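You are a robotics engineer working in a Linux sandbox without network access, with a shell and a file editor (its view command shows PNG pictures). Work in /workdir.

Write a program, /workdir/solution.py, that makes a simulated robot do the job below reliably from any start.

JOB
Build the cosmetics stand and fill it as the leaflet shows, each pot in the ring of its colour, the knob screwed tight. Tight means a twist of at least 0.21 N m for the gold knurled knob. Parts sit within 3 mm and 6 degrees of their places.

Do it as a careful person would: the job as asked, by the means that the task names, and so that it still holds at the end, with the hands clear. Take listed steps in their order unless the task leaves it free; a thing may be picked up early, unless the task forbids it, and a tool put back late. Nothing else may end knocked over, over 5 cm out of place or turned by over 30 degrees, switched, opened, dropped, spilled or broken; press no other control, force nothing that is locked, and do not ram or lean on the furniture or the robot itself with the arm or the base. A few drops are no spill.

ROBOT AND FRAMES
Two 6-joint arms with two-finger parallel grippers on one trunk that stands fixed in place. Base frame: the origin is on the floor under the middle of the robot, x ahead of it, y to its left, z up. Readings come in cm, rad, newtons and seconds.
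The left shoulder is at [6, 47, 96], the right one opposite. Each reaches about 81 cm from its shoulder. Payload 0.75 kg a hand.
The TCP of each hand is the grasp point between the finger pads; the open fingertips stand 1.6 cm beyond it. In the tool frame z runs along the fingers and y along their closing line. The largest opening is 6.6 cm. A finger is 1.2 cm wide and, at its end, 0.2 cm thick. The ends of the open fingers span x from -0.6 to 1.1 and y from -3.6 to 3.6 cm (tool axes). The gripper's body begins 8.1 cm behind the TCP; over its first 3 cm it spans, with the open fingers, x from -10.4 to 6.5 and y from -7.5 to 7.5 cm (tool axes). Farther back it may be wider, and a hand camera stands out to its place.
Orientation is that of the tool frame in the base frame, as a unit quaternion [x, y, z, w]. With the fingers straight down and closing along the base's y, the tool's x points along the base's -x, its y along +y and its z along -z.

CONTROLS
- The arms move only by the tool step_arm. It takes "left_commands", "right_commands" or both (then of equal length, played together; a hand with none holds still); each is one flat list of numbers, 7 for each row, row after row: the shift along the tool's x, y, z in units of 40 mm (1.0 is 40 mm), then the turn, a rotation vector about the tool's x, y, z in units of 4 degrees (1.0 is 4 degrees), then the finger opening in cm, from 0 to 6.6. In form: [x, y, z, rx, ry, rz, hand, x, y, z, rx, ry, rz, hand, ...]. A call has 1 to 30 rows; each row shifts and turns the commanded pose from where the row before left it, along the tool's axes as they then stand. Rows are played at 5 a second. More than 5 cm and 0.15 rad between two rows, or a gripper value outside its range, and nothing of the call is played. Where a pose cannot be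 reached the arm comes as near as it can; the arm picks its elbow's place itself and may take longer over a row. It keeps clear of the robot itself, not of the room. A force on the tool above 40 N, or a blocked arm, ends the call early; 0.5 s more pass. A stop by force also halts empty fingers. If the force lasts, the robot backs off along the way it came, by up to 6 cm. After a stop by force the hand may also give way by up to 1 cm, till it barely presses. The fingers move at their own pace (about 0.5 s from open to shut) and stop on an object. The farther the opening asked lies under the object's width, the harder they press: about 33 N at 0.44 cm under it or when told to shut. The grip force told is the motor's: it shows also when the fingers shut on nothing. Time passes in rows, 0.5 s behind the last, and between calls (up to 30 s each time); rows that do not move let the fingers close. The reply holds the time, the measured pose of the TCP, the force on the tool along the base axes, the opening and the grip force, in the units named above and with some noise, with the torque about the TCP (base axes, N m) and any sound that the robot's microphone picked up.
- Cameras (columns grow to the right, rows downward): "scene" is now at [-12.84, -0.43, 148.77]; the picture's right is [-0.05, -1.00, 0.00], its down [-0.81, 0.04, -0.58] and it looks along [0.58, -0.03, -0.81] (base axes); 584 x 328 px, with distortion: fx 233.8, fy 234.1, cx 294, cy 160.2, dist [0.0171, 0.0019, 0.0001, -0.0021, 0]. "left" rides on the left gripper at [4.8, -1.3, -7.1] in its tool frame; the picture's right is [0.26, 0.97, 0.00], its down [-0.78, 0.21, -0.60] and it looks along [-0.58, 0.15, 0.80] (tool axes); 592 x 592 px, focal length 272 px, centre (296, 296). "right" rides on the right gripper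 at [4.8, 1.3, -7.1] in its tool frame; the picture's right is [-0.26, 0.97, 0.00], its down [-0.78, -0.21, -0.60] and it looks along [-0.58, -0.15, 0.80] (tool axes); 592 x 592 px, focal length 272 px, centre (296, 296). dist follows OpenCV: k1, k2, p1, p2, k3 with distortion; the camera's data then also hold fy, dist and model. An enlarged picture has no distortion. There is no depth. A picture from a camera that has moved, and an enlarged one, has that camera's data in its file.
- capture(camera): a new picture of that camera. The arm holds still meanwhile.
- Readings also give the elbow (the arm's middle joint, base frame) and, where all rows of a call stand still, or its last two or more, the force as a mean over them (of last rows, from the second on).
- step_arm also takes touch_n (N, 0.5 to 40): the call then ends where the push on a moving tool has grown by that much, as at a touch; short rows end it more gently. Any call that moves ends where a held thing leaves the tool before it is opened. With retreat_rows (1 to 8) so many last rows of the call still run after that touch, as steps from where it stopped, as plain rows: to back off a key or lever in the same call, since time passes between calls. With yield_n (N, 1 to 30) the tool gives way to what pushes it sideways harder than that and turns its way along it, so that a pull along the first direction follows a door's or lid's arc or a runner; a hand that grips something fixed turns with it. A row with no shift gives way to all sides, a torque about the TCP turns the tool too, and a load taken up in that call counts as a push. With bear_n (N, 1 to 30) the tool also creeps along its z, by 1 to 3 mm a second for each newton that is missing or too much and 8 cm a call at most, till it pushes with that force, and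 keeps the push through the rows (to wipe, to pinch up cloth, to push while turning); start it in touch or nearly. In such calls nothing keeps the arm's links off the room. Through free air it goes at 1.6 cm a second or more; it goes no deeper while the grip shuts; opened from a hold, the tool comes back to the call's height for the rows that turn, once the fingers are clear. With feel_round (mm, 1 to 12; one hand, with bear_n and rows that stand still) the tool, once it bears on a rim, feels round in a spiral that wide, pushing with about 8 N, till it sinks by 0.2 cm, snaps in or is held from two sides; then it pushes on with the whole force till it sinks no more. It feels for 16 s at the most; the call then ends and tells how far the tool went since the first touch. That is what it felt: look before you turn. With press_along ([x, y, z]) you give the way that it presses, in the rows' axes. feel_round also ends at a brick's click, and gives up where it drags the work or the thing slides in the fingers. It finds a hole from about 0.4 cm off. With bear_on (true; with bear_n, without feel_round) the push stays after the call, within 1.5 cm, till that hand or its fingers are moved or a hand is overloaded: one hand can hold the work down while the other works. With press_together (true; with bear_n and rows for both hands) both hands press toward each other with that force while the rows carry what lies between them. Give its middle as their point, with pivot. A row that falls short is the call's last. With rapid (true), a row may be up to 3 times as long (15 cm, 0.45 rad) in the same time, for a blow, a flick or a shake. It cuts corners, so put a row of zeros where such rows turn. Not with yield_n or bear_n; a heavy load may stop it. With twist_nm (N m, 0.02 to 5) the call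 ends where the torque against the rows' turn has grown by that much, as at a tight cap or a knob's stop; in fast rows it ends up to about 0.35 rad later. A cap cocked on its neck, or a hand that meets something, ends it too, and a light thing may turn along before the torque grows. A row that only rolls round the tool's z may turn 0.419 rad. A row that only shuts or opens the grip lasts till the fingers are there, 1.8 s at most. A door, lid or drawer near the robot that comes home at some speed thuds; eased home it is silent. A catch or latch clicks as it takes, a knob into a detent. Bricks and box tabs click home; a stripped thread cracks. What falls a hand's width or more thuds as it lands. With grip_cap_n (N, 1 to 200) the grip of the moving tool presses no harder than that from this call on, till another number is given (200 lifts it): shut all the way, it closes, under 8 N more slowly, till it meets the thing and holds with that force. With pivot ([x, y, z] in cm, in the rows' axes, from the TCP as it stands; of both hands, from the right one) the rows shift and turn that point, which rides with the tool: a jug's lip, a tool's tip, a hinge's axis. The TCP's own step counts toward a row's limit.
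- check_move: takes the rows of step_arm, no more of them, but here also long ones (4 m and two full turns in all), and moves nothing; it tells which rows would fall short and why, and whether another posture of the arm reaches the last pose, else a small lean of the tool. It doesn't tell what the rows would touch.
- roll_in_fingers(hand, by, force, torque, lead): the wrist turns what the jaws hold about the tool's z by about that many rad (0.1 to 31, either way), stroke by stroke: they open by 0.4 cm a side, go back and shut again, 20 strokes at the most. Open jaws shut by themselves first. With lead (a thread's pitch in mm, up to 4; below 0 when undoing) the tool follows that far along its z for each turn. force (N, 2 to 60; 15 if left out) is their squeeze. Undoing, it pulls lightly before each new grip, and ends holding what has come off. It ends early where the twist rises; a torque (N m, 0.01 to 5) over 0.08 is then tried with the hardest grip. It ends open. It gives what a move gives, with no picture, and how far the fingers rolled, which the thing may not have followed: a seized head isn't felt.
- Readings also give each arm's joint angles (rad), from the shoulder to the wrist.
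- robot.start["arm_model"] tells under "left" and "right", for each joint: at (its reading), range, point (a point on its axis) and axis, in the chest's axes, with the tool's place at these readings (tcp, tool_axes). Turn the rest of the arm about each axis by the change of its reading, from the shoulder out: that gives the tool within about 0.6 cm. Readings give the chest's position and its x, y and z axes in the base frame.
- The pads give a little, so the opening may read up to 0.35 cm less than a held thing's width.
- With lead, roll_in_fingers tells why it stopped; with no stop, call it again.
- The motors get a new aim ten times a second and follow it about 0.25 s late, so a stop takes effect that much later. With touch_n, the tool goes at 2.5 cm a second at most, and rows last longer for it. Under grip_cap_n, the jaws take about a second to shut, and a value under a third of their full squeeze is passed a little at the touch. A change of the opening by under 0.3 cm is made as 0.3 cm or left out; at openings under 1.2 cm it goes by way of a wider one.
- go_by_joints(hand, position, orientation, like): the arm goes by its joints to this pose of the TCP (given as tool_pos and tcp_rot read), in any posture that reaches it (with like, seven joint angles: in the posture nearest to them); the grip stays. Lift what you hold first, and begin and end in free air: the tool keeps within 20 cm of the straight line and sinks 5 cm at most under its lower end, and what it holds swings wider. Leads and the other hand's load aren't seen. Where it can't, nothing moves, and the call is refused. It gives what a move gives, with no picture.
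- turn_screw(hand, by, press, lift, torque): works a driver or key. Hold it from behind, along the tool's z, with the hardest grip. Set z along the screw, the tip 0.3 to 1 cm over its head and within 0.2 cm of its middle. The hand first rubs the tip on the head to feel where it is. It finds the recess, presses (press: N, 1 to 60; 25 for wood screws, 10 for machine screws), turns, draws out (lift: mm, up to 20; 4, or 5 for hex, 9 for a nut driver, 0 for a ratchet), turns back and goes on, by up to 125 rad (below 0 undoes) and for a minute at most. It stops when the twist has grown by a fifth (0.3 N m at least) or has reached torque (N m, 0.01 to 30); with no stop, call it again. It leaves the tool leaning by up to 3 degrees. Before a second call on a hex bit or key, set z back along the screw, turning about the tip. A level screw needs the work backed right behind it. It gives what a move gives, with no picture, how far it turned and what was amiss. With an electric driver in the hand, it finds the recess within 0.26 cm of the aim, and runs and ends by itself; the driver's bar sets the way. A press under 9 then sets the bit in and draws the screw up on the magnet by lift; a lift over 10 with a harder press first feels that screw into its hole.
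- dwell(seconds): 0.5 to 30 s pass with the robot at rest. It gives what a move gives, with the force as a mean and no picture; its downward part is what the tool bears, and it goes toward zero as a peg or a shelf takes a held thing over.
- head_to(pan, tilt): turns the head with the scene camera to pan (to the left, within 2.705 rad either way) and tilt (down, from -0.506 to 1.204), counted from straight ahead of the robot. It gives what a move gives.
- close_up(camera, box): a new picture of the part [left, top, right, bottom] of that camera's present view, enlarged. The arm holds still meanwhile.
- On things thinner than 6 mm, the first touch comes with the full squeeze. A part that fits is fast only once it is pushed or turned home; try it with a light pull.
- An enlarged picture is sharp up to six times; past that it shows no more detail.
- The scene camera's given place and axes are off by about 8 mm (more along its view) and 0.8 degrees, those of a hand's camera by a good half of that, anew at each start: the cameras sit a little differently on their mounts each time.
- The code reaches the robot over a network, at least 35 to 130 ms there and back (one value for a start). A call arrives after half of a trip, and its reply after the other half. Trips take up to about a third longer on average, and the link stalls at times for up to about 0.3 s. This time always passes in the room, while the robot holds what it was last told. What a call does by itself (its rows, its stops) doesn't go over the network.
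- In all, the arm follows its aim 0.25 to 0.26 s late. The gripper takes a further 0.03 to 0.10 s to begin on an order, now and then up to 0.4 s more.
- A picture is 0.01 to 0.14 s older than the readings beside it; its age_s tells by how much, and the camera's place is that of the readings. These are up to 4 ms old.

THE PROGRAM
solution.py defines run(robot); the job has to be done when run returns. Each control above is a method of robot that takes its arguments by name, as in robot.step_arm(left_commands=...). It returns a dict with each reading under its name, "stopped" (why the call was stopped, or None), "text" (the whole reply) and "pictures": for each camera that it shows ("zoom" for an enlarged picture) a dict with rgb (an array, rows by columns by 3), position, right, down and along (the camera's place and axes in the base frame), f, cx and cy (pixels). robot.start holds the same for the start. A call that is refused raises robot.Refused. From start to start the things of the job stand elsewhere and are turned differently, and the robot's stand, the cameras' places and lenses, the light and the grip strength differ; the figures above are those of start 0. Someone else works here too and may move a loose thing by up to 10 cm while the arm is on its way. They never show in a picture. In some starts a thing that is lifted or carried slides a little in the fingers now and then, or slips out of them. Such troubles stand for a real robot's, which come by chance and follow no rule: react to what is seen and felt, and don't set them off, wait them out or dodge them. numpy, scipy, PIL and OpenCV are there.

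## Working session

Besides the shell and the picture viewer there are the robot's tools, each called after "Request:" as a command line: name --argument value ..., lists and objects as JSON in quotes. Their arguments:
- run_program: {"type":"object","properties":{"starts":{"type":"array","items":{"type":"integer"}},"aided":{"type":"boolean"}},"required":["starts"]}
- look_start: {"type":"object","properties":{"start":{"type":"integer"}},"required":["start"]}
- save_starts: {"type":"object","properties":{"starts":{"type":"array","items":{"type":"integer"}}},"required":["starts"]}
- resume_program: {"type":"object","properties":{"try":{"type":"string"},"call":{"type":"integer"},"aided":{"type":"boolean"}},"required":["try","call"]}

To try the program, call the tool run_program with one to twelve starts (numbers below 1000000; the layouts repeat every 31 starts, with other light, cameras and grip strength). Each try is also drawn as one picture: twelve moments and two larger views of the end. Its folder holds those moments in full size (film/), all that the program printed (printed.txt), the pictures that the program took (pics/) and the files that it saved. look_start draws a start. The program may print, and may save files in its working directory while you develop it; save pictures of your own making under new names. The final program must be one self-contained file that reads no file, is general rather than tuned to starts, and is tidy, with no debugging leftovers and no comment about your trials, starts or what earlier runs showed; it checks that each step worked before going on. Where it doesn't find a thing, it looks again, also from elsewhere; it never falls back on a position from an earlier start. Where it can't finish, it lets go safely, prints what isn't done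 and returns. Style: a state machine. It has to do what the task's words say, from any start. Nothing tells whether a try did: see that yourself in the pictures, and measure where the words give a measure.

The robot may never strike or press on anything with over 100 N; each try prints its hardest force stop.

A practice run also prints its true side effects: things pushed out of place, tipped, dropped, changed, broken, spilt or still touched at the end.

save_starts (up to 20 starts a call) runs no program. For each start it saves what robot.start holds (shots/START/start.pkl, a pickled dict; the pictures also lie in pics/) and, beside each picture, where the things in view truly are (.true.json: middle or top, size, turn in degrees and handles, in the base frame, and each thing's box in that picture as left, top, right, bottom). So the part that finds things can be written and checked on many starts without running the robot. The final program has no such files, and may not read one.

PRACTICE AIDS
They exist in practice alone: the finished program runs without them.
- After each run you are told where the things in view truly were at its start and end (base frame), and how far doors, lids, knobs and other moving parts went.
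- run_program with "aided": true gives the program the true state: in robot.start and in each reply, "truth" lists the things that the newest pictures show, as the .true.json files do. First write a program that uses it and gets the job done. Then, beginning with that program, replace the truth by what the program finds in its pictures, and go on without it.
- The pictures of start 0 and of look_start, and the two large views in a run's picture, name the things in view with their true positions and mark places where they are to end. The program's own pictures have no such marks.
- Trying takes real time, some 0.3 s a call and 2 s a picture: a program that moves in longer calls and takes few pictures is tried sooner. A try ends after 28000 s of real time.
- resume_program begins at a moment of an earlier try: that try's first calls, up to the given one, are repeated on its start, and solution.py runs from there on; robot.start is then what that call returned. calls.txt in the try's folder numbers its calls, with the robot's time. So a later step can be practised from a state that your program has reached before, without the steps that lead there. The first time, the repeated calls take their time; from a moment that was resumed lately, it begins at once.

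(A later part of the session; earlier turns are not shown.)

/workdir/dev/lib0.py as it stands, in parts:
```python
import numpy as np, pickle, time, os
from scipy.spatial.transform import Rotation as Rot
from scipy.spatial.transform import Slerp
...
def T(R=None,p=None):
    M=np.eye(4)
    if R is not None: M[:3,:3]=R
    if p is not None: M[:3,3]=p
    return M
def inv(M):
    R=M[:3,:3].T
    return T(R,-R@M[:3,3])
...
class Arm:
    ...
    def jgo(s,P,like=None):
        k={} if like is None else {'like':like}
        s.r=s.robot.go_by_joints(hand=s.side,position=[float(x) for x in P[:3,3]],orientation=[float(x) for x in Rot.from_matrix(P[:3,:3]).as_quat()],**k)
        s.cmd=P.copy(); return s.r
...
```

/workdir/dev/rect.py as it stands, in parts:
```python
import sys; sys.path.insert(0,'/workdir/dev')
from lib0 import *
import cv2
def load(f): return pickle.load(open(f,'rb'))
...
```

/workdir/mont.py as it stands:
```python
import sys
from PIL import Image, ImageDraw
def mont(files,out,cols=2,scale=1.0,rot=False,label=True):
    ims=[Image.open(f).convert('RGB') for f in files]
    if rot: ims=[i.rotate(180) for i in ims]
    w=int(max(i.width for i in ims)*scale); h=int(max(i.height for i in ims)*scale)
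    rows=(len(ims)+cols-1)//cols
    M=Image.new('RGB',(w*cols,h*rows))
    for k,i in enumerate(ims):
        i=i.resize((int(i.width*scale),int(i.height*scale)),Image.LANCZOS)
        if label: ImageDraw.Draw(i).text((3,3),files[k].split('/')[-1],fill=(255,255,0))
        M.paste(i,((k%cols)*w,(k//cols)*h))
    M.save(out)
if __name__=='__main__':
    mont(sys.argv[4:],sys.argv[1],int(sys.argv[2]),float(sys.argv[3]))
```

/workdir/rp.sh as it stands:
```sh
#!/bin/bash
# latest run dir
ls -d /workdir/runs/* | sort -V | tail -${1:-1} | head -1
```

View /workdir/v/a.png

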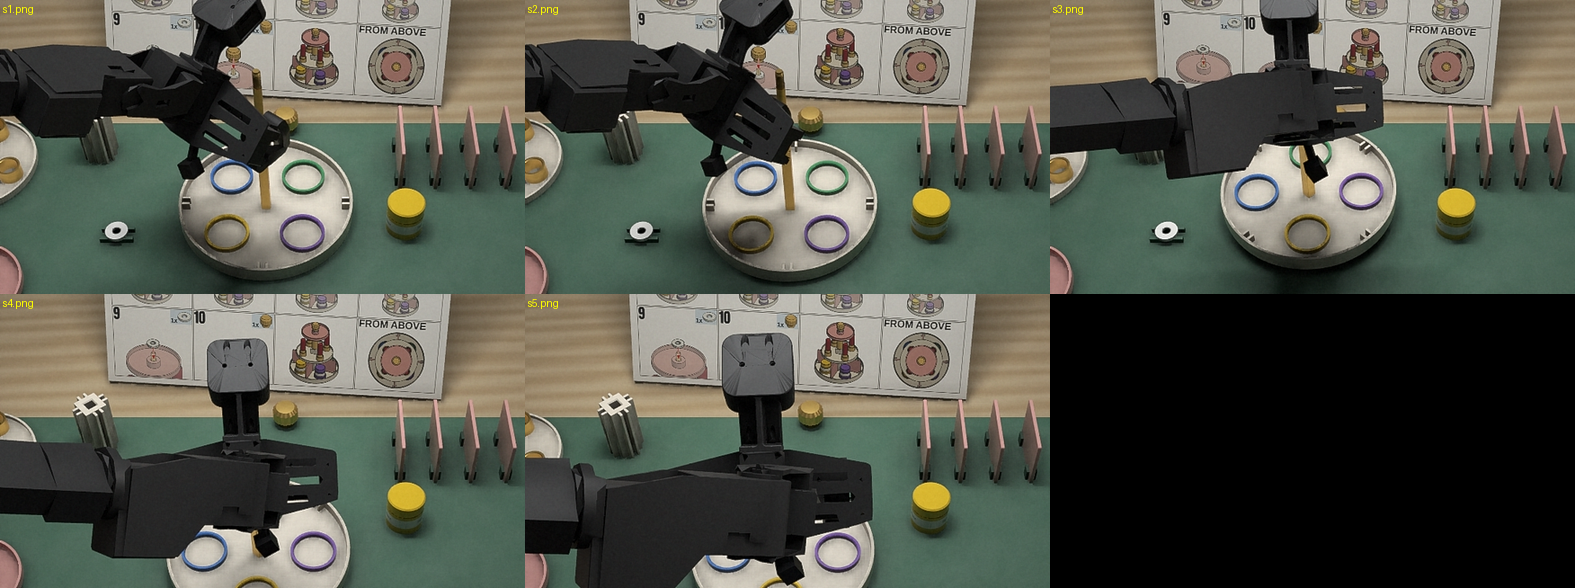

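View /workdir/v/b.png

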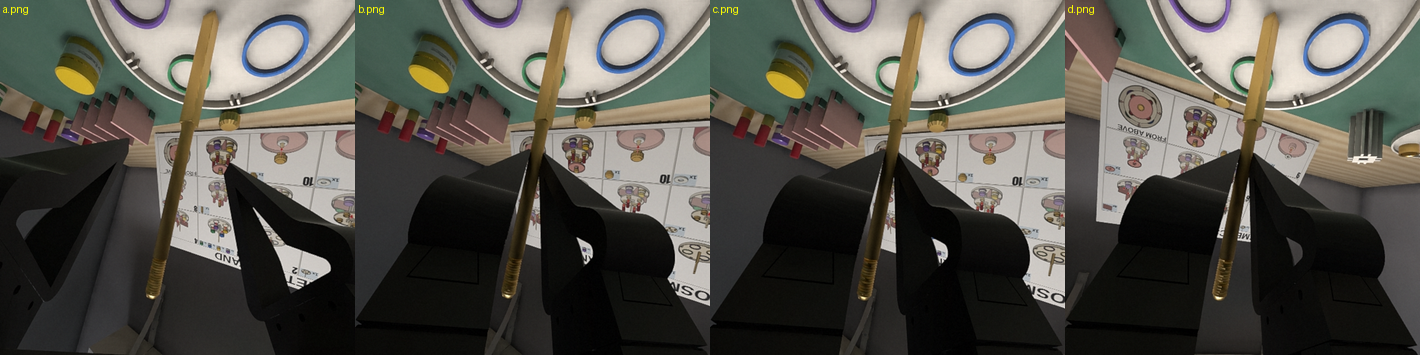

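```bash
mkdir -p /workdir/src; cd /workdir
cat > src/a_geom.py <<'E'
import cv2
import numpy as np
from scipy.spatial.transform import Rotation

# ------------------------------------------------------------------ frames
# Lengths are in cm, angles in rad; a pose is a 4 x 4 matrix.

UP = np.array([0.0, 0.0, 1.0])
DEG = np.pi / 180


def pose(rot=None, pos=None):
    m = np.eye(4)
    if rot is not None:
        m[:3, :3] = rot
    if pos is not None:
        m[:3, 3] = pos
    return m


def shift(x=0.0, y=0.0, z=0.0):
    return pose(pos=(x, y, z))


def inverse(m):
    return pose(m[:3, :3].T, -m[:3, :3].T @ m[:3, 3])


def apply(m, points):
    return np.asarray(points, float) @ m[:3, :3].T + m[:3, 3]


def rot_y(a):
    c, s = np.cos(a), np.sin(a)
    return np.array([[c, 0, s], [0, 1, 0], [-s, 0, c]])


def rot_z(a):
    c, s = np.cos(a), np.sin(a)
    return np.array([[c, -s, 0], [s, c, 0], [0, 0, 1]])


def spin(a):
    return pose(rot_z(a))


def rot_of(vector):
    return cv2.Rodrigues(np.asarray(vector, float))[0]


def vector_of(rot):
    return Rotation.from_matrix(rot).as_rotvec()


def norm(v):
    return float(np.linalg.norm(v))


def unit(v):
    return np.asarray(v, float) / (norm(v) + 1e-12)


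def wrap(a, period=2 * np.pi):
    return (a + period / 2) % period - period / 2


def bearing(v):
    return float(np.arctan2(v[1], v[0]))


def yaw_of(m):
    return float(np.arctan2(m[1, 0] - m[0, 1], m[0, 0] + m[1, 1]))


def lean_of(m):
    return float(np.arccos(np.clip(m[2, 2], -1, 1)))


def turn_onto(a, b):
    """The least rotation that takes direction a to direction b."""
    axis = np.cross(a, b)
    return rot_of(unit(axis) * np.arctan2(norm(axis), np.dot(a, b)))


def nudged(m, step, about):
    """Pose m shifted by step[:3] and turned by step[3:] about a point, all in the outer frame."""
    rot = rot_of(step[3:])
    return pose(rot, about + step[:3] - rot @ about) @ m


def step_between(a, b, about):
    """The step for which nudged(a, step, about) is b."""
    d = b @ inverse(a)
    return np.r_[apply(d, about) - about, vector_of(d[:3, :3])]


def blend(a, b, share):
    return nudged(a, step_between(a, b, a[:3, 3]) * share, a[:3, 3])
E
cat > src/b_shape.py <<'E'


# ------------------------------------------------------------------ shapes

class Shape:
    """A rigid part: solids that hide what is behind them, and edges that show in pictures."""

    PITCH = 0.06
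    SKIN = 0.02

    def __init__(self):
        self.tubes, self.hulls, self.walls, self.chains = [], [], [], []

    def line(self, a, b):
        a, b = np.array(a, float), np.array(b, float)
        n = int(norm(b - a) / self.PITCH + 1.37)
        t = (np.arange(n)[:, None] + 0.5) / n
        self.chains.append(np.c_[a + (b - a) * t, np.tile(unit(b - a), (n, 1))])

    def loop(self, corners):
        for a, b in zip(corners, np.roll(corners, 1, axis=0)):
            self.line(a, b)

    def square(self, half, z):
        self.loop([(half, half, z), (-half, half, z), (-half, -half, z), (half, -half, z)])

    def circle(self, r, z, at=(0, 0)):
        n = int(2 * np.pi * r / self.PITCH + 1.37)
        a = np.arange(n) * 2 * np.pi / n
        c, s = np.cos(a), np.sin(a)
        self.chains.append(np.c_[at[0] + r * c, at[1] + r * s, np.full(n, z), -s, c, np.zeros(n)])

    def tube(self, inner, outer, low, high, at=(0, 0), outline=True):
        self.tubes.append((*at, inner, outer, low, high))
        if outline:
            self.walls.append((*at, outer, low, high))

    def hull(self, corners):
        faces = np.unique(ConvexHull(corners).equations.round(4), axis=0)
        self.hulls.append(faces)

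    def box(self, a, b, quarter=0, edges="top side"):
        lo, hi = np.minimum(a, b), np.maximum(a, b)
        ring = np.array([(lo[0], lo[1], 0), (hi[0], lo[1], 0), (hi[0], hi[1], 0), (lo[0], hi[1], 0)])
        ring = ring @ rot_z(quarter * np.pi / 2).T
        bottom, top = ring + lo[2] * UP, ring + hi[2] * UP
        self.hull(np.r_[bottom, top])
        if "top" in edges:
            self.loop(top)
        if "bottom" in edges:
            self.loop(bottom)
        if "side" in edges:
            for p, q in zip(bottom, top):
                self.line(p, q)

    def done(self):
        self.fixed = np.concatenate(self.chains) if self.chains else np.zeros((0, 6))
        self.tubes = np.array(self.tubes, float).reshape(-1, 6)
        most = max([len(h) for h in self.hulls], default=1)
        self.hulls = np.array([h[np.arange(most) % len(h)] for h in self.hulls]).reshape(-1, most, 4)
        return self

    def edges(self, eye):
        """Points and tangents of all edges, with the outlines of round walls as seen from eye."""
        out = [self.fixed]
        for x, y, r, low, high in self.walls:
            n = int((high - low) / self.PITCH + 1.37)
            z = low + (high - low) * (np.arange(n) + 0.5) / n
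            to_eye = eye[:2] - (x, y)
            half = np.arccos(min(r / (norm(to_eye) + 1e-9), 1.0))
            for a in bearing(to_eye) + np.array([half, -half]):
                rows = np.tile([x + r * np.cos(a), y + r * np.sin(a), 0, 0, 0, 1.0], (n, 1))
                rows[:, 2] = z
                out.append(rows)
        return np.concatenate(out)

    def hides(self, points, eye, skin=SKIN):
        """Which points this shape hides from eye; a skin below 0 makes its solids larger."""
        ray = eye - points
        ray[np.abs(ray) < 1e-9] = 1e-9
        hidden = np.zeros(len(points), bool)
        if len(self.tubes):
            x, y, inner, outer, low, high = self.tubes.T
            ta = (low + skin - points[:, 2:]) / ray[:, 2:]
            tb = (high - skin - points[:, 2:]) / ray[:, 2:]
            px, py = points[:, :1] - x, points[:, 1:2] - y
            a = ray[:, :1] ** 2 + ray[:, 1:2] ** 2
            mid = -(px * ray[:, :1] + py * ray[:, 1:2]) / a
            miss = px ** 2 + py ** 2 - mid ** 2 * a
            wide = np.sqrt(np.maximum((outer - skin) ** 2 - miss, 0) / a)
            bore = np.sqrt(np.maximum(np.where(inner > 0, inner + skin, 0) ** 2 - miss, 0) / a)
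            enter = np.maximum(np.maximum(np.minimum(ta, tb), mid - wide), 0)
            leave = np.minimum(np.minimum(np.maximum(ta, tb), mid + wide), 1)
            hidden |= ((enter < leave) & ((enter < mid - bore) | (leave > mid + bore))).any(1)
        if len(self.hulls):
            normals = self.hulls[..., :3].reshape(-1, 3).T
            size = (len(points),) + self.hulls.shape[:2]
            depth = (points @ normals).reshape(size) + self.hulls[..., 3] + skin
            rate = (ray @ normals).reshape(size)
            t = -depth / np.where(np.abs(rate) < 1e-12, 1e-12, rate)
            enter = np.where(rate < 0, t, 0).max(2).clip(0)
            leave = np.where(rate >= 0, t, 1).min(2).clip(max=1)
            hidden |= (enter < leave).any(1)
        return hidden
E
sed -i 's/^from scipy.spatial.transform import Rotation/from scipy.spatial import ConvexHull\nfrom scipy.spatial.transform import Rotation/' src/a_geom.py
cat > src/d_vision.py <<'E'


# ------------------------------------------------------------------ pictures

class View:
    """One picture without distortion, and the pose of its camera (z along the view)."""

    BINS = 8

    def __init__(self, picture):
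        self.f, self.centre = picture["f"], np.array([picture["cx"], picture["cy"]]) - 0.5
        self.rgb = np.ascontiguousarray(picture["rgb"], np.uint8)
        axes = np.array([picture["right"], picture["down"], picture["along"]]).T
        self.pose = pose(Rotation.from_matrix(axes).as_matrix(), picture["position"])
        self.size = np.array(self.rgb.shape[1::-1])
        tone = (np.arange(256, dtype=np.float32) / 255 + 0.01) ** 0.65 * 255
        self.tone = cv2.GaussianBlur(tone[self.rgb], (0, 0), 0.9)
        gx = cv2.Sobel(self.tone, cv2.CV_32F, 1, 0) / 8
        gy = cv2.Sobel(self.tone, cv2.CV_32F, 0, 1) / 8
        xx, yy, xy = (gx * gx).sum(2), (gy * gy).sum(2), (gx * gy).sum(2)
        self.slope = np.sqrt((xx + yy + np.hypot(xx - yy, 2 * xy)) / 2)
        self.facing = np.arctan2(2 * xy, xx - yy) / 2
        self.grain = float(np.clip(np.percentile(self.slope[::3, ::3], 35), 0.5, 3.0))
        self._gaps = None

    @property
    def eye(self):
        return self.pose[:3, 3]

    def project(self, points):
        """Pixels and depths of points."""
        local = (np.asarray(points, float) - self.eye) @ self.pose[:3, :3]
        depth = np.maximum(local[..., 2:], 1e-3)
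        return self.centre + self.f * local[..., :2] / depth, depth[..., 0]

    def shows(self, pixels, border=2):
        return ((pixels >= border) & (pixels <= self.size - 1 - border)).all(-1)

    def ground(self, pixels, height):
        """Where the rays through these pixels meet a level plane."""
        flat = (np.asarray(pixels, float) - self.centre) / self.f
        rays = np.concatenate([flat, np.ones_like(flat[..., :1])], -1) @ self.pose[:3, :3].T
        return self.eye + rays * (height - self.eye[2]) / rays[..., 2:]

    def gaps(self):
        """For each edge direction, every pixel's distance from the next edge of that direction."""
        if self._gaps is None:
            rows, cols = np.indices(self.slope.shape, np.float32)
            dx, dy = np.cos(self.facing), np.sin(self.facing)
            ridge = self.slope > 2.2 * self.grain + 0.6
            for s in (1, -1):
                ridge &= self.slope >= cv2.remap(self.slope, cols + s * dx, rows + s * dy, cv2.INTER_LINEAR)
            _, labels, stats, _ = cv2.connectedComponentsWithStats(ridge.astype(np.uint8))
            ridge &= stats[labels, cv2.CC_STAT_AREA] >= 6
            maps = []
            for b in range(self.BINS):
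                alike = np.abs(wrap(self.facing - b * np.pi / self.BINS, np.pi)) < 0.33
                maps.append(cv2.distanceTransform((~(ridge & alike)).astype(np.uint8), cv2.DIST_L2, 3))
            self._gaps = np.minimum(maps, 200)
        return self._gaps

    def crossings(self, pixels, normals, reach):
        """Edges met along each normal: their offsets in pixels and their weights (0 where there is none)."""
        steps = np.arange(-reach - 2, reach + 3)
        tangents = normals[:, ::-1] * (1, -1)
        profile = 0
        for along in (-1.5, 0, 1.5):
            at = ((pixels + along * tangents)[:, None] + steps[:, None] * normals[:, None]).astype(np.float32)
            profile = profile + cv2.remap(self.tone, at[..., 0], at[..., 1], cv2.INTER_LINEAR,
                                          borderMode=cv2.BORDER_REPLICATE) / 3
        slope = np.linalg.norm(profile[:, 2:] - profile[:, :-2], axis=2) / 2
        before, here, after = slope[:, :-2], slope[:, 1:-1], slope[:, 2:]
        peak = (here >= before) & (here > after) & (here > 1.5 * self.grain + 0.4)
        offsets = steps[2:-2] + np.clip((after - before) / (2 * (2 * here - before - after) + 1e-6), -0.5, 0.5)
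        return offsets, np.where(peak, here ** 2 / (here ** 2 + (3 * self.grain + 1) ** 2), 0)


def visible_edges(view, bodies, others, spacing):
    """Points and tangents of the edges of bodies that the view can show, some spacing pixels apart."""
    found = []
    for shape, place in bodies:
        rows = shape.edges(apply(inverse(place), view.eye))
        points, tangents = apply(place, rows[:, :3]), rows[:, 3:] @ place[:3, :3].T
        pixels, depth = view.project(points)
        length = np.linalg.norm(view.project(points + tangents * Shape.PITCH)[0] - pixels, axis=1)
        keep = view.shows(pixels) & (depth > 1) & ((np.arange(len(rows)) * 0.618034) % 1 < length / spacing)
        found.append(np.c_[points, tangents][keep])
    found = np.concatenate(found)
    for group, skin in ((bodies, Shape.SKIN), (others, -0.05)):
        for shape, place in group:
            back = inverse(place)
            found = found[~shape.hides(apply(back, found[:, :3]), apply(back, view.eye), skin)]
    return found[:, :3], found[:, 3:]


def image_motion(view, points, tangents, about):
    """Pixels, edge normals, and how the pixels move with a step of the body (see nudged)."""
    pixels, depth = view.project(points)
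    flat = (pixels - view.centre) / view.f
    axes = view.pose[:3, :3].T
    by_shift = (axes[:2] - flat[..., None] * axes[2]) * (view.f / depth)[:, None, None]
    along = (by_shift * tangents[:, None]).sum(2)
    normals = along[:, ::-1] * (1, -1) / (np.linalg.norm(along, axis=1, keepdims=True) + 1e-9)
    return pixels, normals, np.concatenate([by_shift, np.cross((points - about)[:, None], by_shift)], 2)


def spread(place=0.0, height=None, lean=0.0, yaw=None):
    """A square root of the covariance of a step: cm sideways and upward, degrees of lean and yaw."""
    height, yaw = place if height is None else height, lean if yaw is None else yaw
    return np.diag([place, place, height, lean * DEG, lean * DEG, yaw * DEG])


@dataclass
class Fit:
    pose: np.ndarray
    match: float          # share of the visible edges that the pictures show
    count: int            # number of edge points that could be seen
    doubt: np.ndarray     # standard error of the step at the body's middle


class Fitter:
    """Finds the pose of rigidly joined shapes from their edges in some views."""

    def __init__(self, views, bodies, others=(), middle=(0, 0, 0)):
        self.views, self.bodies, self.others, self.middle = views, bodies, list(others), middle
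        self.rng = np.random.default_rng(0)

    def edges(self, view, place, spacing):
        return visible_edges(view, [(s, place @ m) for s, m in self.bodies], self.others, spacing)

    def search(self, guess, root, keep):
        """The best few poses near a guess, by annealed sampling."""
        about = apply(guess, self.middle)
        tables = []
        for view in self.views:
            points, tangents = self.edges(view, guess, 5)
            pick = self.rng.permutation(len(points))[:260 // len(self.views)]
            if len(pick) > 5:
                pixels, normals, motion = image_motion(view, points[pick], tangents[pick], about)
                bins = np.round(np.arctan2(normals[:, 1], normals[:, 0]) / np.pi * View.BINS).astype(int)
                tables.append((view, pixels, (motion @ root).astype(np.float32), bins % View.BINS))
        if not tables:
            return [guess]
        size = root.shape[1]
        cloud = self.rng.normal(size=(2500, size)).astype(np.float32)
        stiff = sum(np.einsum("nij,nik->jk", m, m) / len(m) for _, _, m, _ in tables) / len(tables)
        blur = np.sqrt(np.trace(stiff)) / 4
        for _ in range(9):
            blur = max(blur, 1.2)
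            score = -0.004 * (cloud ** 2).sum(1)
            for view, pixels, motion, bins in tables:
                at = np.rint(pixels[..., None] + motion @ cloud.T).astype(int)
                gap = view.gaps()[bins[:, None], at[:, 1].clip(0, view.size[1] - 1),
                                  at[:, 0].clip(0, view.size[0] - 1)]
                score += (1 / (1 + (gap / blur) ** 2)).mean(0) / len(tables)
            cloud = cloud[np.argsort(-score)[:70]]
            if blur <= 1.2:
                break
            scatter = np.linalg.cholesky(np.linalg.inv(stiff / (1.3 * blur) ** 2 + 4 * np.eye(size)))
            noise = self.rng.normal(size=(1050, size)) @ scatter.T
            cloud = np.r_[cloud, np.tile(cloud, (15, 1)) + noise].astype(np.float32)
            blur *= 0.62
        best = []
        for c in cloud:
            if len(best) < keep and all((c - b) @ stiff @ (c - b) > 9 for b in best):
                best.append(c)
        return [nudged(guess, root @ b, about) for b in best]

    def refine(self, place, guess, root, widths=(5.0, 3.0, 1.8, 1.0)):
        """Robust least squares on the edge offsets, with the guess and its spread as a prior."""
        about = apply(guess, self.middle)
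        z = np.linalg.lstsq(root, step_between(guess, place, about), rcond=None)[0]
        match, count, system = 0.0, 0, np.eye(len(z))
        for width in widths:
            place = nudged(guess, root @ z, about)
            reach, rows, offsets, weights = int(2 * width + 2), [], [], []
            for view in self.views:
                points, tangents = self.edges(view, place, 5)
                if len(points):
                    pixels, normals, motion = image_motion(view, points, tangents, apply(place, self.middle))
                    o, w = view.crossings(pixels, normals, reach)
                    rows.append((motion * normals[..., None]).sum(1) @ root)
                    offsets.append(o)
                    weights.append(w)
            if not rows:
                break
            rows, offsets, weights = np.concatenate(rows), np.concatenate(offsets), np.concatenate(weights)
            index, change = np.arange(len(rows)), np.zeros(len(z))
            for _ in range(5):
                miss = offsets - (rows @ change)[:, None]
                pull = weights / (1 + (miss / width) ** 2) ** 2
                best = pull.argmax(1)
                w = pull[index, best] / (2.5 * width) ** 2
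                system = rows.T @ (rows * w[:, None]) + np.eye(len(z))
                change = np.linalg.solve(system, rows.T @ (w * offsets[index, best]) - z)
            z = z + change
            miss = offsets - (rows @ change)[:, None]
            match, count = float((np.sqrt(weights) * np.exp(-(miss / 1.5) ** 4)).max(1).mean()), len(rows)
        doubt = np.sqrt(np.diag(root @ np.linalg.solve(system, root.T)))
        return Fit(nudged(guess, root @ z, about), match, count, doubt)

    def find(self, guess, root, keep=3):
        fits = [self.refine(p, guess, root) for p in self.search(guess, root, keep)]
        return max(fits, key=lambda fit: fit.match)
E
sed -i 's/^import cv2/from dataclasses import dataclass\n\nimport cv2/' src/a_geom.py
cat > dev/core.py <<'E'
import glob as _g
for _f in sorted(_g.glob('/workdir/src/*.py')):
    exec(compile(open(_f).read(),_f,'exec'),globals())
import pickle
def load(f): return pickle.load(open(f,'rb'))
def overlay(view,bodies,others=(),spacing=4,col=(255,0,255),im=None,scale=1):
    if im is None:
        im=(255*(view.rgb/255.)**0.8).astype(np.uint8)
        if scale!=1: im=cv2.resize(im,None,fx=scale,fy=scale,interpolation=cv2.INTER_CUBIC)
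    p,t=visible_edges(view,bodies,others,spacing)
    if len(p):
        for u in view.project(p)[0]:
            u=(u+0.5)*scale-0.5
            cv2.circle(im,(int(u[0]*16),int(u[1]*16)),12,col,-1,cv2.LINE_AA,4)
    return im
def sheet(ims,f,cols=3,w=None):
    if w: ims=[cv2.resize(i,(w,int(i.shape[0]*w/i.shape[1])),interpolation=cv2.INTER_AREA) for i in ims]
    H=max(i.shape[0] for i in ims); W=max(i.shape[1] for i in ims)
    M=np.zeros(((len(ims)+cols-1)//cols*H,min(cols,len(ims))*W,3),np.uint8)
    for k,i in enumerate(ims): M[k//cols*H:k//cols*H+i.shape[0],k%cols*W:k%cols*W+i.shape[1]]=i
    cv2.imwrite(f,M[...,::-1])
def label(im,t):
    cv2.putText(im,t,(4,16),0,0.55,(0,0,0),3); cv2.putText(im,t,(4,16),0,0.55,(255,255,0),1); return im
E
cat > dev/measure.py <<'E'
import sys,glob,time; sys.path.insert(0,'/workdir/dev')
from core import *
from scipy.optimize import least_squares
D='/workdir/runs/006_start3/'
def foot(p):
    s=Shape()
    s.tube(0,p['R'],0,p['plate'],outline=False); s.tube(p['Ri'],p['R'],0,p['rim'])
    s.circle(p['R'],p['rim']); s.circle(p['Ri'],p['rim']); s.circle(p['Ri'],p['plate']); s.circle(p['R'],0)
    for k in range(4):
        at=p['rr']*np.array([np.cos((k+.5)*np.pi/2),np.sin((k+.5)*np.pi/2)])
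        s.tube(p['ri'],p['ro'],p['plate'],p['rh']-p['rc'],at); s.tube(p['ri']+p['rc'],p['ro'],p['plate'],p['rh'],at,outline=False)
        s.circle(p['ro'],p['rh'],at); s.circle(p['ro'],p['plate'],at); s.circle(p['ri'],p['plate'],at); s.circle(p['ri']+p['rc'],p['rh'],at); s.circle(p['ri'],p['rh']-p['rc'],at)
        for g in (1,-1): s.box((p['l0'],g*p['lg'],p['plate']),(p['l1'],g*p['lw'],p['lh']),k)
    s.box((-p['sq'],-p['sq'],p['plate']),(p['sq'],p['sq'],p['sh']),edges='top side bottom')
    s.tube(0,p['pr'],p['sh'],p['ph']); s.circle(p['pr'],p['ph']); s.tube(0,p['tr'],p['ph'],p['H']-0.1); s.circle(p['tt'],p['H'])
    return s.done()
def column(p):
    s=Shape(); h=p['h']
    s.box((-h,-h,0),(h,h,p['H']),edges='top side bottom'); s.square(p['b']+p['c'],p['H']); s.square(p['b'],p['H']-0.001)
    for k in range(4):
        for g in (1,-1): s.box((h,g*p['g'],0),(p['o'],g*p['w'],p['H']),k,edges='top side bottom')
    return s.done()
def tray(p):
    s=Shape()
    s.tube(0,p['R'],0,p['plate'],outline=False); s.tube(p['Ri'],p['R'],0,p['rim'])
    s.circle(p['R'],p['rim']); s.circle(p['Ri'],p['rim']); s.circle(p['Ri'],p['plate']); s.circle(p['R'],0)
    for k in range(4):
        at=p['rr']*np.array([np.cos((k+.5)*np.pi/2),np.sin((k+.5)*np.pi/2)])
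        s.tube(p['ri'],p['ro'],p['plate'],p['rh']-p['rc'],at); s.tube(p['ri']+p['rc'],p['ro'],p['plate'],p['rh'],at,outline=False)
        s.circle(p['ro'],p['rh'],at); s.circle(p['ro'],p['plate'],at); s.circle(p['ri'],p['plate'],at); s.circle(p['ri']+p['rc'],p['rh'],at); s.circle(p['ri'],p['rh']-p['rc'],at)
    h=p['h']; s.box((-h,-h,p['plate']),(h,h,p['H']),edges='top side bottom'); s.square(p['b']+p['c'],p['H']); s.square(p['b'],p['H']-0.001)
    return s.done()
def dish(p):
    s=Shape()
    s.tube(p['b'],p['R'],0,p['plate'],outline=False); s.tube(p['Ri'],p['R'],0,p['rim'])
    s.circle(p['R'],p['rim']); s.circle(p['Ri'],p['rim']); s.circle(p['Ri'],p['plate']); s.circle(p['R'],0)
    s.tube(p['b']+p['c'],p['h'],0,p['H']); s.circle(p['h'],p['H']); s.circle(p['h'],p['plate']); s.circle(p['b']+p['c'],p['H']); s.circle(p['b'],p['H']-p['c'])
    return s.done()
def ringpart(p):
    s=Shape(); s.tube(p['b']+p['c'],p['R'],0,p['H']); s.circle(p['R'],0); s.circle(p['R'],p['H']); s.circle(p['b']+p['c'],p['H']); s.circle(p['b'],p['H']-p['c'])
    return s.done()
def knob(p):
    s=Shape(); s.tube(0,p['n'],0,p['z0']); s.circle(p['n'],0); s.tube(0,p['R'],p['z0'],p['z1']); s.circle(p['R'],p['z0']); s.circle(p['R'],p['z1']); s.tube(0,p['t'],p['z1'],p['H'],outline=False); s.circle(p['t'],p['H'])
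    return s.done()
def pot(p):
    s=Shape(); s.tube(0,p['r'],0,p['lid']); s.circle(p['r'],p['z0']); s.circle(p['r'],p['l0']); s.circle(p['r'],p['l1']); s.circle(p['R'],p['lid']); s.tube(0,p['R'],p['lid'],p['H']-p['c']); s.circle(p['R'],p['H']-p['c']); s.circle(p['t'],p['H']); s.tube(0,p['t'],p['lid'],p['H'],outline=False)
    return s.done()
def lip(p):
    s=Shape(); s.tube(0,p['r'],0,p['m']); s.circle(p['r'],0); s.circle(p['r'],p['m']); s.tube(0,p['R'],p['m'],p['H']-p['c']); s.circle(p['t'],p['H'])
    return s.done()
def at(x,y,z,yaw=0): return pose(rot_z(yaw*DEG),(x,y,z))
JOBS={
'foot':(foot,dict(R=9.53,Ri=9.23,plate=.8,rim=1.8,rr=5.6,ri=2.1,ro=2.4,rh=1.3,rc=.1,l0=8.3,l1=9.1,lg=.26,lw=.5,lh=1.8,sq=.45,sh=10.2,pr=.45,ph=18.6,tr=.38,tt=.3,H=20.6),['H'],[(n,at(38,5.8,75,-90)) for n in ('post1','post2','ring')],(0,0,1)),
'column':(column,dict(h=1.3,H=7,b=.5,c=.12,g=.26,w=.52,o=2.0),['H'],[(n,at(23.8,4.8,75,49)) for n in ('col90','col35')],(0,0,6)),
'tray':(tray,dict(R=7.2,Ri=6.95,plate=.4,rim=1.1,rr=4.7,ri=1.08,ro=1.35,rh=2.2,rc=.1,h=1.2,b=.5,c=.12,H=2.6),['R'],[(n,at(48.8,41.3,75,-67)) for n in ('tray90','tray35')],(0,0,1)),
'spacer':(ringpart,dict(R=1.08,H=6.6,b=.5,c=.1),['H'],[(n,at(40.2,19.6,75)) for n in ('spac90','spac35')],(0,0,6)),
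'washer':(ringpart,dict(R=1.2,H=.5,b=.44,c=.07),['R'],[(n,at(33.5,21.3,75.8)) for n in ('wash90','wash35','wash36')],(0,0,0)),
'dish':(dish,dict(R=5.0,Ri=4.75,plate=.4,rim=1.1,h=1.2,b=.45,c=.08,H=1.6),['R'],[(n,at(29,44.5,75)) for n in ('dish90',)],(0,0,1)),
'knob':(knob,dict(n=1.0,z0=.8,R=1.45,z1=2.2,t=1.1,H=2.6),['R'],[(n,at(22.5,13.3,75)) for n in ('knob90','knob35')],(0,0,2)),
'pot':(pot,dict(r=2.0,z0=.05,l0=.9,l1=2.3,lid=2.9,R=2.0,c=.12,t=1.88,H=4.2),['H'],[('pot35',at(47.8,-28.8,75)),('pot90',at(39.6,-37.2,74))],(0,0,3)),
'lip':(lip,dict(r=1.0,m=2.8,R=.98,c=.1,t=.9,H=7.2),['H'],[('lip35',at(34.1,-20.6,75))],(0,0,3)),
}
def run(name,show=True,over={}):
    build,p,fixed,obs,mid=JOBS[name]; p=dict(p,**over); p0=dict(p)
    groups=[]
    for n,g in obs:
        files=sorted(glob.glob(D+n+'.pkl')+glob.glob(D+n+'_[0-9].pkl'))
        views=[View(load(f)) for f in files]; full=View(load(D+n+'_f.pkl'))
        s=build(p); t=time.time()
        fit=Fitter([full,views[0]],[(s,np.eye(4))],middle=mid).find(g,spread(.8,.6,3),5)
        print(n,'match %.2f'%fit.match,step_between(g,fit.pose,apply(g,mid)).round(3),'%.2fs'%(time.time()-t))
        groups.append([views,fit.pose,g])
    keys=[k for k in p if k not in fixed]
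    for width in (12,8,6,4,3,2,1.5,1,1):
        s=build(p); data=[]
        for gi,(views,P,g) in enumerate(groups):
            for v in views:
                rows=s.edges(apply(inverse(P),v.eye)); pts=apply(P,rows[:,:3]); tg=rows[:,3:]@P[:3,:3].T
                px,dep=v.project(pts); ok=v.shows(px,4)&~s.hides(rows[:,:3].copy(),apply(inverse(P),v.eye))
                idx=np.nonzero(ok)[0]
                if not len(idx): continue
                px,nr,mo=image_motion(v,pts[idx],tg[idx],P[:3,3]); o,w=v.crossings(px,nr,int(2*width+1))
                pull=w/(1+(o/width)**2)**2; b=pull.argmax(1); i=np.arange(len(b))
                data.append((gi,v,idx,px,nr,o[i,b],np.sqrt(pull[i,b]),(mo*nr[...,None]).sum(1),len(rows)))
        J=[];r=[]
        pert={k:build(dict(p,**{k:p[k]+1e-4})) for k in keys}
        for gi,v,idx,px,nr,o,w,mo,n in data:
            P=groups[gi][1]; A=np.zeros((len(idx),len(keys)+6*len(groups)))
            for j,k in enumerate(keys):
                rows=pert[k].edges(apply(inverse(P),v.eye))
                if len(rows)==n: A[:,j]=((v.project(apply(P,rows[idx,:3]))[0]-px)*nr).sum(1)/1e-4
            A[:,len(keys)+6*gi:len(keys)+6*gi+6]=mo
            J.append(A*w[:,None]/width/3); r.append(o*w/width/3)
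        N=J[0].shape[1]; pr=np.r_[np.full(len(keys),1/.15),np.tile([1,1,1,20,20,20],len(groups))]
        r0=np.r_[[p0[k]-p[k] for k in keys],np.concatenate([-step_between(g,P,P[:3,3]) for _,P,g in groups])]
        J=np.vstack(J+[np.diag(pr)]); r=np.concatenate(r+[pr*r0])
        x=np.linalg.lstsq(J,r,rcond=None)[0]; sd=np.sqrt(np.diag(np.linalg.inv(J.T@J)))
        for j,k in enumerate(keys): p[k]+=x[j]
        for gi,G in enumerate(groups): G[1]=nudged(G[1],x[len(keys)+6*gi:][:6],G[1][:3,3])
    print(name,', '.join('%s=%.3f(%d)'%(k,p[k],sd[j]*1000) for j,k in enumerate(keys)))
    for _,P,g in groups: print('   pose err',step_between(g,P,apply(g,mid)).round(3))
    s=build(p)
    return [overlay(v,[(s,P)]) for views,P,g in groups for v in views]
if __name__=='__main__':
    ims=[]
    for n in sys.argv[1:]: ims+=run(n)
    sheet(ims,'/workdir/v/a.png',4,440)
E
python3 dev/measure.py foot
```

```text
post1 match 0.73 [ 0.007 -0.51  -0.012 -0.04   0.044  0.053] 0.55s
post2 match 0.74 [-0.949 -0.265 -0.24  -0.025  0.026  0.05 ] 0.61s
ring match 0.58 [ 0.26   0.179 -0.177 -0.024  0.037  0.063] 0.61s
foot R=9.553(6), Ri=9.242(6), plate=0.729(9), rim=1.830(9), rr=5.732(3), ri=2.076(1), ro=2.411(1), rh=1.326(9), rc=0.100(1), l0=8.368(6), l1=9.153(7), lg=0.276(2), lw=0.523(2), lh=1.721(10), sq=0.480(1), sh=10.064(19), pr=0.426(1), ph=18.591(14), tr=0.394(2), tt=0.298(4)
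   pose err [ 0.041 -0.556 -0.053 -0.036  0.045  0.056]
   pose err [-0.936 -0.285 -0.313 -0.024  0.027  0.05 ]
   pose err [ 0.274  0.141 -0.21  -0.024  0.035  0.07 ]
```

View /workdir/v/a.png

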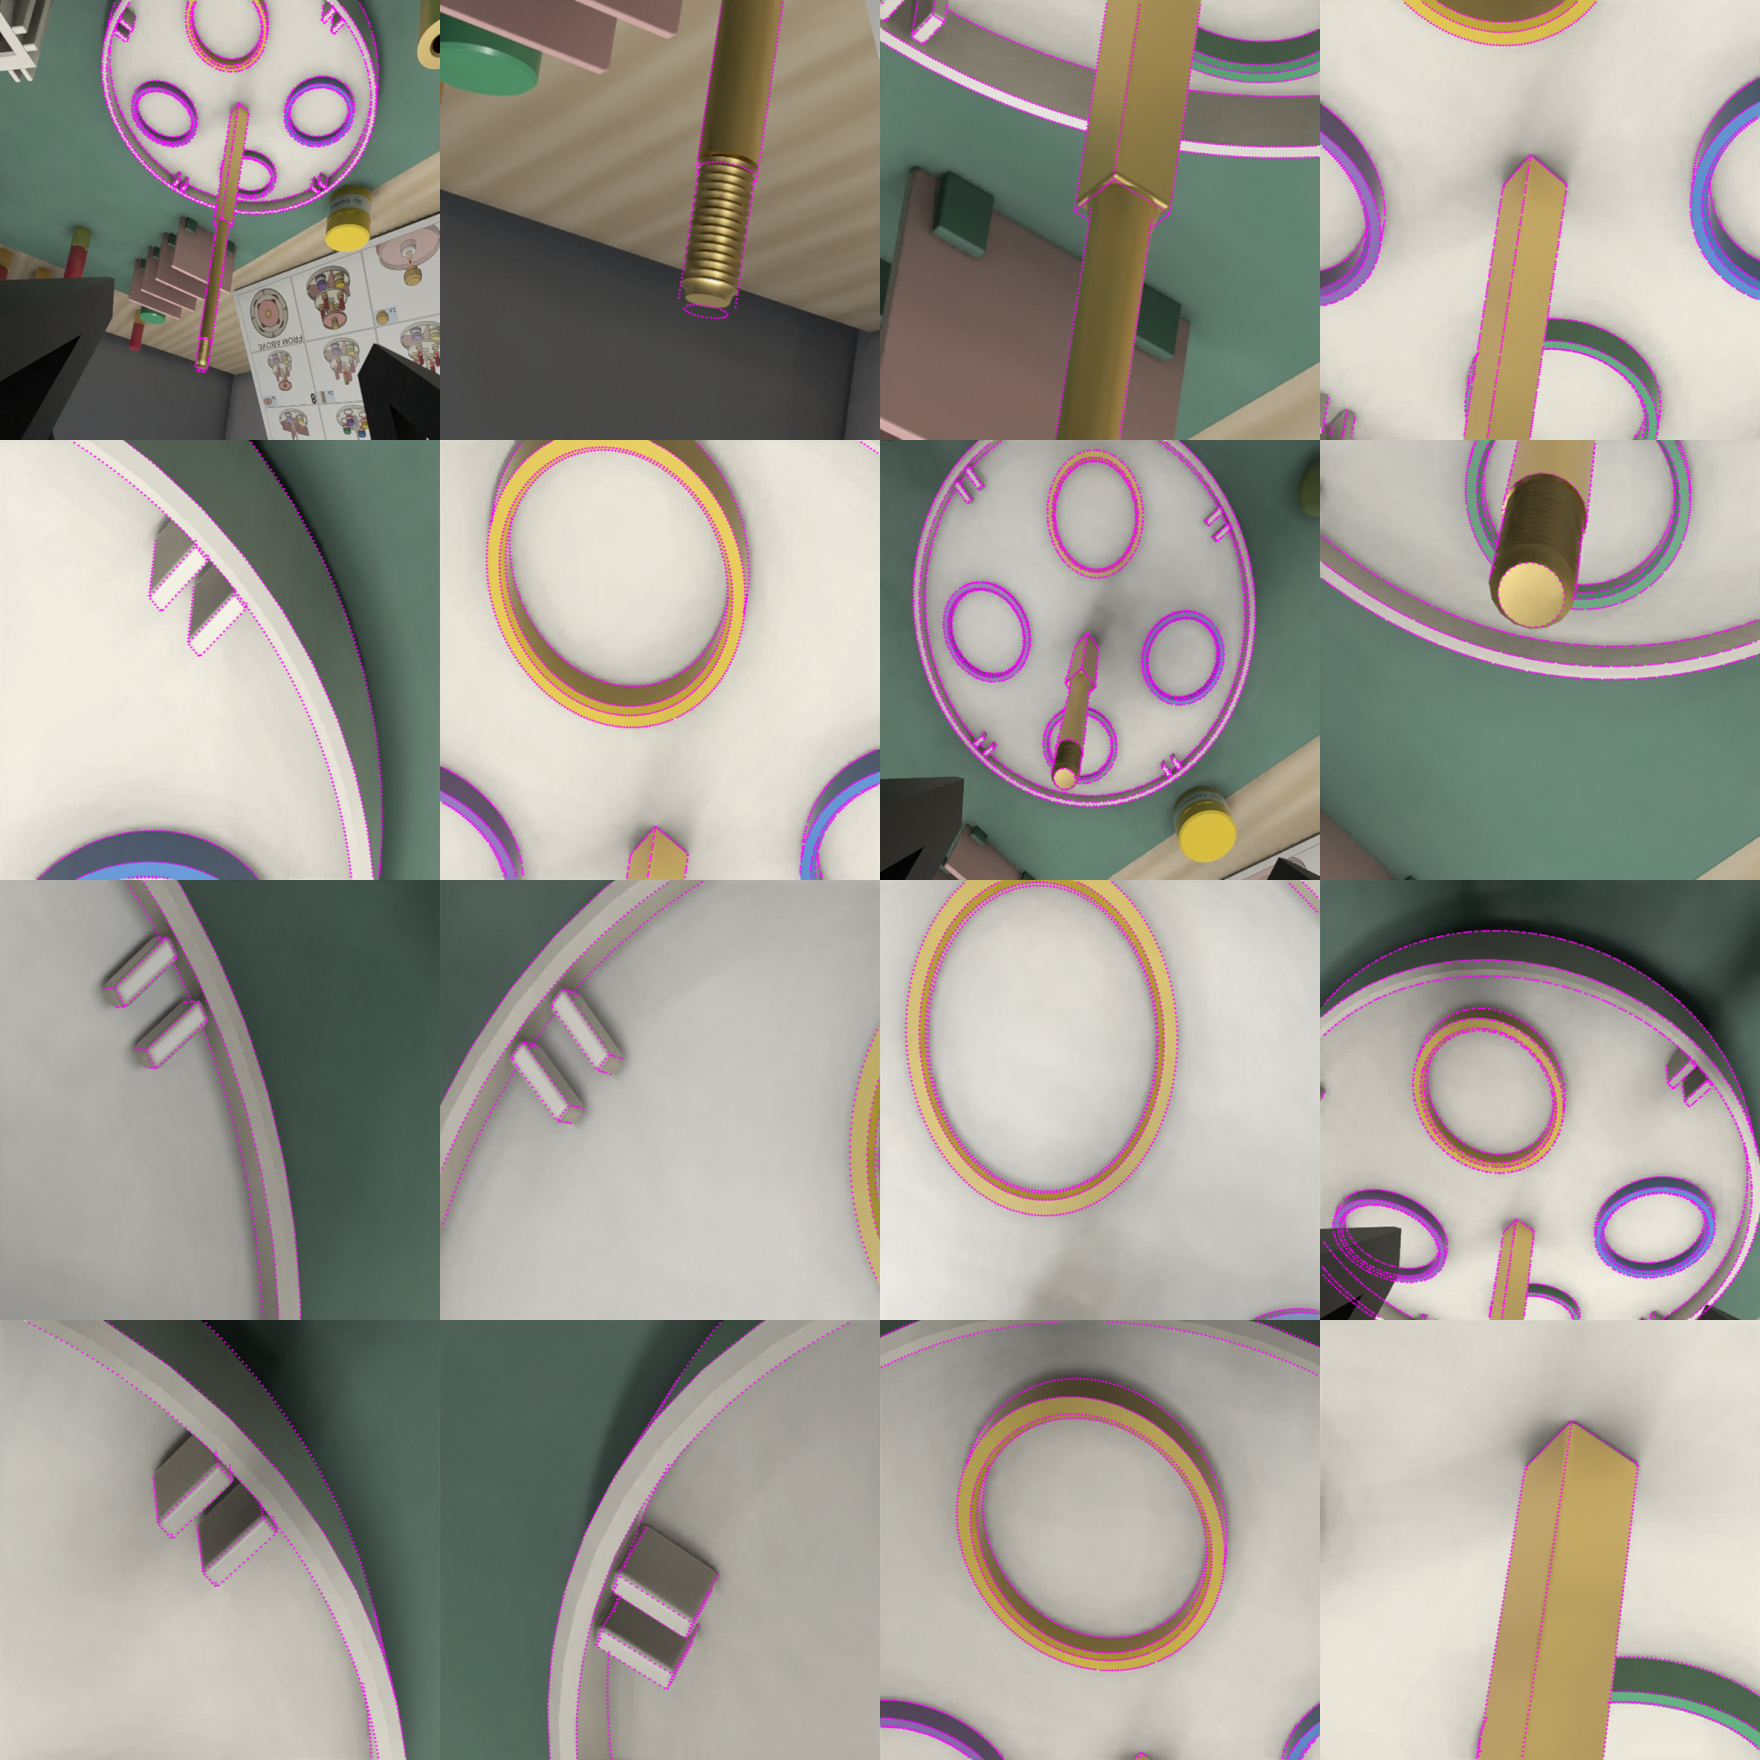

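```bash
cd /workdir; python3 - <<'E'
import sys; sys.path.insert(0,'dev')
from measure import *
b,p,f,o,m=JOBS['foot']; JOBS['foot']=(b,p,['rr'],o,m)
ims=run('foot',over=dict(R=9.5,Ri=9.2,plate=.72,rim=1.82,rr=5.7,ri=2.065,ro=2.4,rh=1.32,l0=8.32,l1=9.1,lg=.275,lw=.52,lh=1.72,sq=.475,sh=10,pr=.425,ph=18.4,tr=.39,H=20.35))[1:2]
for n in ['column','tray','spacer','washer','dish','knob','pot','lip']: ims+=run(n)
sheet(ims,'v/a.png',5,352)
E
```

```text
post1 match 0.87 [-0.024 -0.443  0.085 -0.037  0.045  0.055] 0.48s
post2 match 0.91 [-0.95  -0.258 -0.134 -0.022  0.028  0.05 ] 0.48s
ring match 0.83 [ 0.239  0.213 -0.14  -0.026  0.034  0.07 ] 0.59s
foot R=9.499(1), Ri=9.190(1), plate=0.720(150), rim=1.812(3), ri=2.064(1), ro=2.398(0), rh=1.311(2), rc=0.100(1), l0=8.326(2), l1=9.101(3), lg=0.272(2), lw=0.524(2), lh=1.695(6), sq=0.478(1), sh=9.933(13), pr=0.426(1), ph=18.349(14), tr=0.395(2), tt=0.300(3), H=20.328(9)
   pose err [-0.027 -0.434  0.107 -0.036  0.045  0.056]
   pose err [-0.949 -0.259 -0.107 -0.022  0.028  0.049]
   pose err [ 0.232  0.211 -0.111 -0.024  0.035  0.071]
col90 match 0.56 [-0.699  0.169 -0.299 -0.014  0.034  0.052] 0.27s
col35 match 0.73 [ 0.596 -0.061 -0.343 -0.015  0.046  0.057] 0.36s
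column h=1.300(5), b=0.527(4), c=0.128(5), g=0.244(1), w=0.549(3), o=1.980(7)
   pose err [-0.695  0.169 -0.288 -0.014  0.03   0.054]
   pose err [ 0.572  0.037 -0.286 -0.025  0.042  0.061]
tray90 match 0.58 [-0.36  -0.539 -0.574 -0.007  0.009  0.082] 0.35s
tray35 match 0.56 [ 0.338  0.675 -0.645 -0.048  0.009  0.062] 0.34s
tray Ri=6.934(3), plate=0.451(15), rim=0.944(15), rr=4.805(4), ri=1.123(4), ro=1.324(3), rh=2.053(15), rc=0.061(5), h=1.304(1), b=0.507(10), c=0.127(12), H=2.553(15)
   pose err [-0.374 -0.484 -0.418 -0.029  0.006  0.077]
   pose err [ 0.327  0.682 -0.481 -0.047  0.009  0.071]
spac90 match 0.57 [-0.592  0.029 -0.09   0.041  0.034  0.   ] 0.20s
spac35 match 0.83 [ 0.847  0.278 -0.103 -0.034  0.03   0.   ] 0.22s
spacer R=1.096(5), b=0.470(3), c=0.101(3)
   pose err [-0.591  0.02  -0.307  0.038  0.02  -0.   ]
   pose err [ 0.894  0.14  -0.161 -0.025  0.033  0.   ]
wash90 match 0.93 [ 0.26   0.513 -0.563 -0.017  0.032 -0.   ] 0.16s
wash35 match 0.76 [ 1.641  0.508 -0.44  -0.014  0.032 -0.   ] 0.17s
wash36 match 0.79 [ 0.729  1.033 -0.948 -0.035  0.022  0.   ] 0.17s
washer H=0.402(6), b=0.440(150), c=0.070(150)
   pose err [ 0.262  0.516 -0.478 -0.014  0.032  0.   ]
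   pose err [ 1.646  0.494 -0.353 -0.014  0.031 -0.   ]
   pose err [ 0.743  1.037 -0.863 -0.034  0.021  0.   ]
dish90 match 0.82 [ 0.743  0.646  0.595 -0.18  -0.013 -0.002] 0.25s
dish Ri=4.753(4), plate=0.475(87), rim=1.214(87), h=1.226(2), b=0.447(3), c=0.097(4), H=1.424(89)
   pose err [ 0.747  0.651  0.527 -0.198 -0.008 -0.004]
knob90 match 0.64 [ 0.324  0.841 -0.366 -0.003  0.015 -0.006] 0.17s
knob35 match 0.62 [ 1.87   0.794 -0.423 -0.011  0.036 -0.   ] 0.16s
knob n=0.981(8), z0=0.937(14), z1=2.172(17), t=1.083(4), H=2.551(15)
   pose err [ 0.339  0.841 -0.069  0.004 -0.016  0.006]
   pose err [ 1.802  1.034 -0.242 -0.009  0.038  0.   ]
pot35 match 0.64 [ 0.298 -0.491 -0.267 -0.016 -0.004  0.   ] 0.20s
pot90 match 0.64 [-0.168 -0.436  0.007  0.023  0.081 -0.   ] 0.18s
pot r=2.052(40), z0=0.057(81), l0=0.997(63), l1=2.325(37), lid=2.873(27), R=2.025(40), c=0.156(7), t=1.875(37)
   pose err [ 0.408 -0.452 -0.316 -0.015  0.005 -0.   ]
   pose err [-0.138 -0.438 -0.167  0.028  0.056  0.007]
lip35 match 0.84 [ 0.68  -0.458 -0.171 -0.012 -0.013 -0.   ] 0.16s
lip r=0.994(7), m=2.604(18), R=0.986(8), c=0.100(150), t=0.893(17)
   pose err [ 0.668 -0.479 -0.16  -0.011 -0.014 -0.   ]
```

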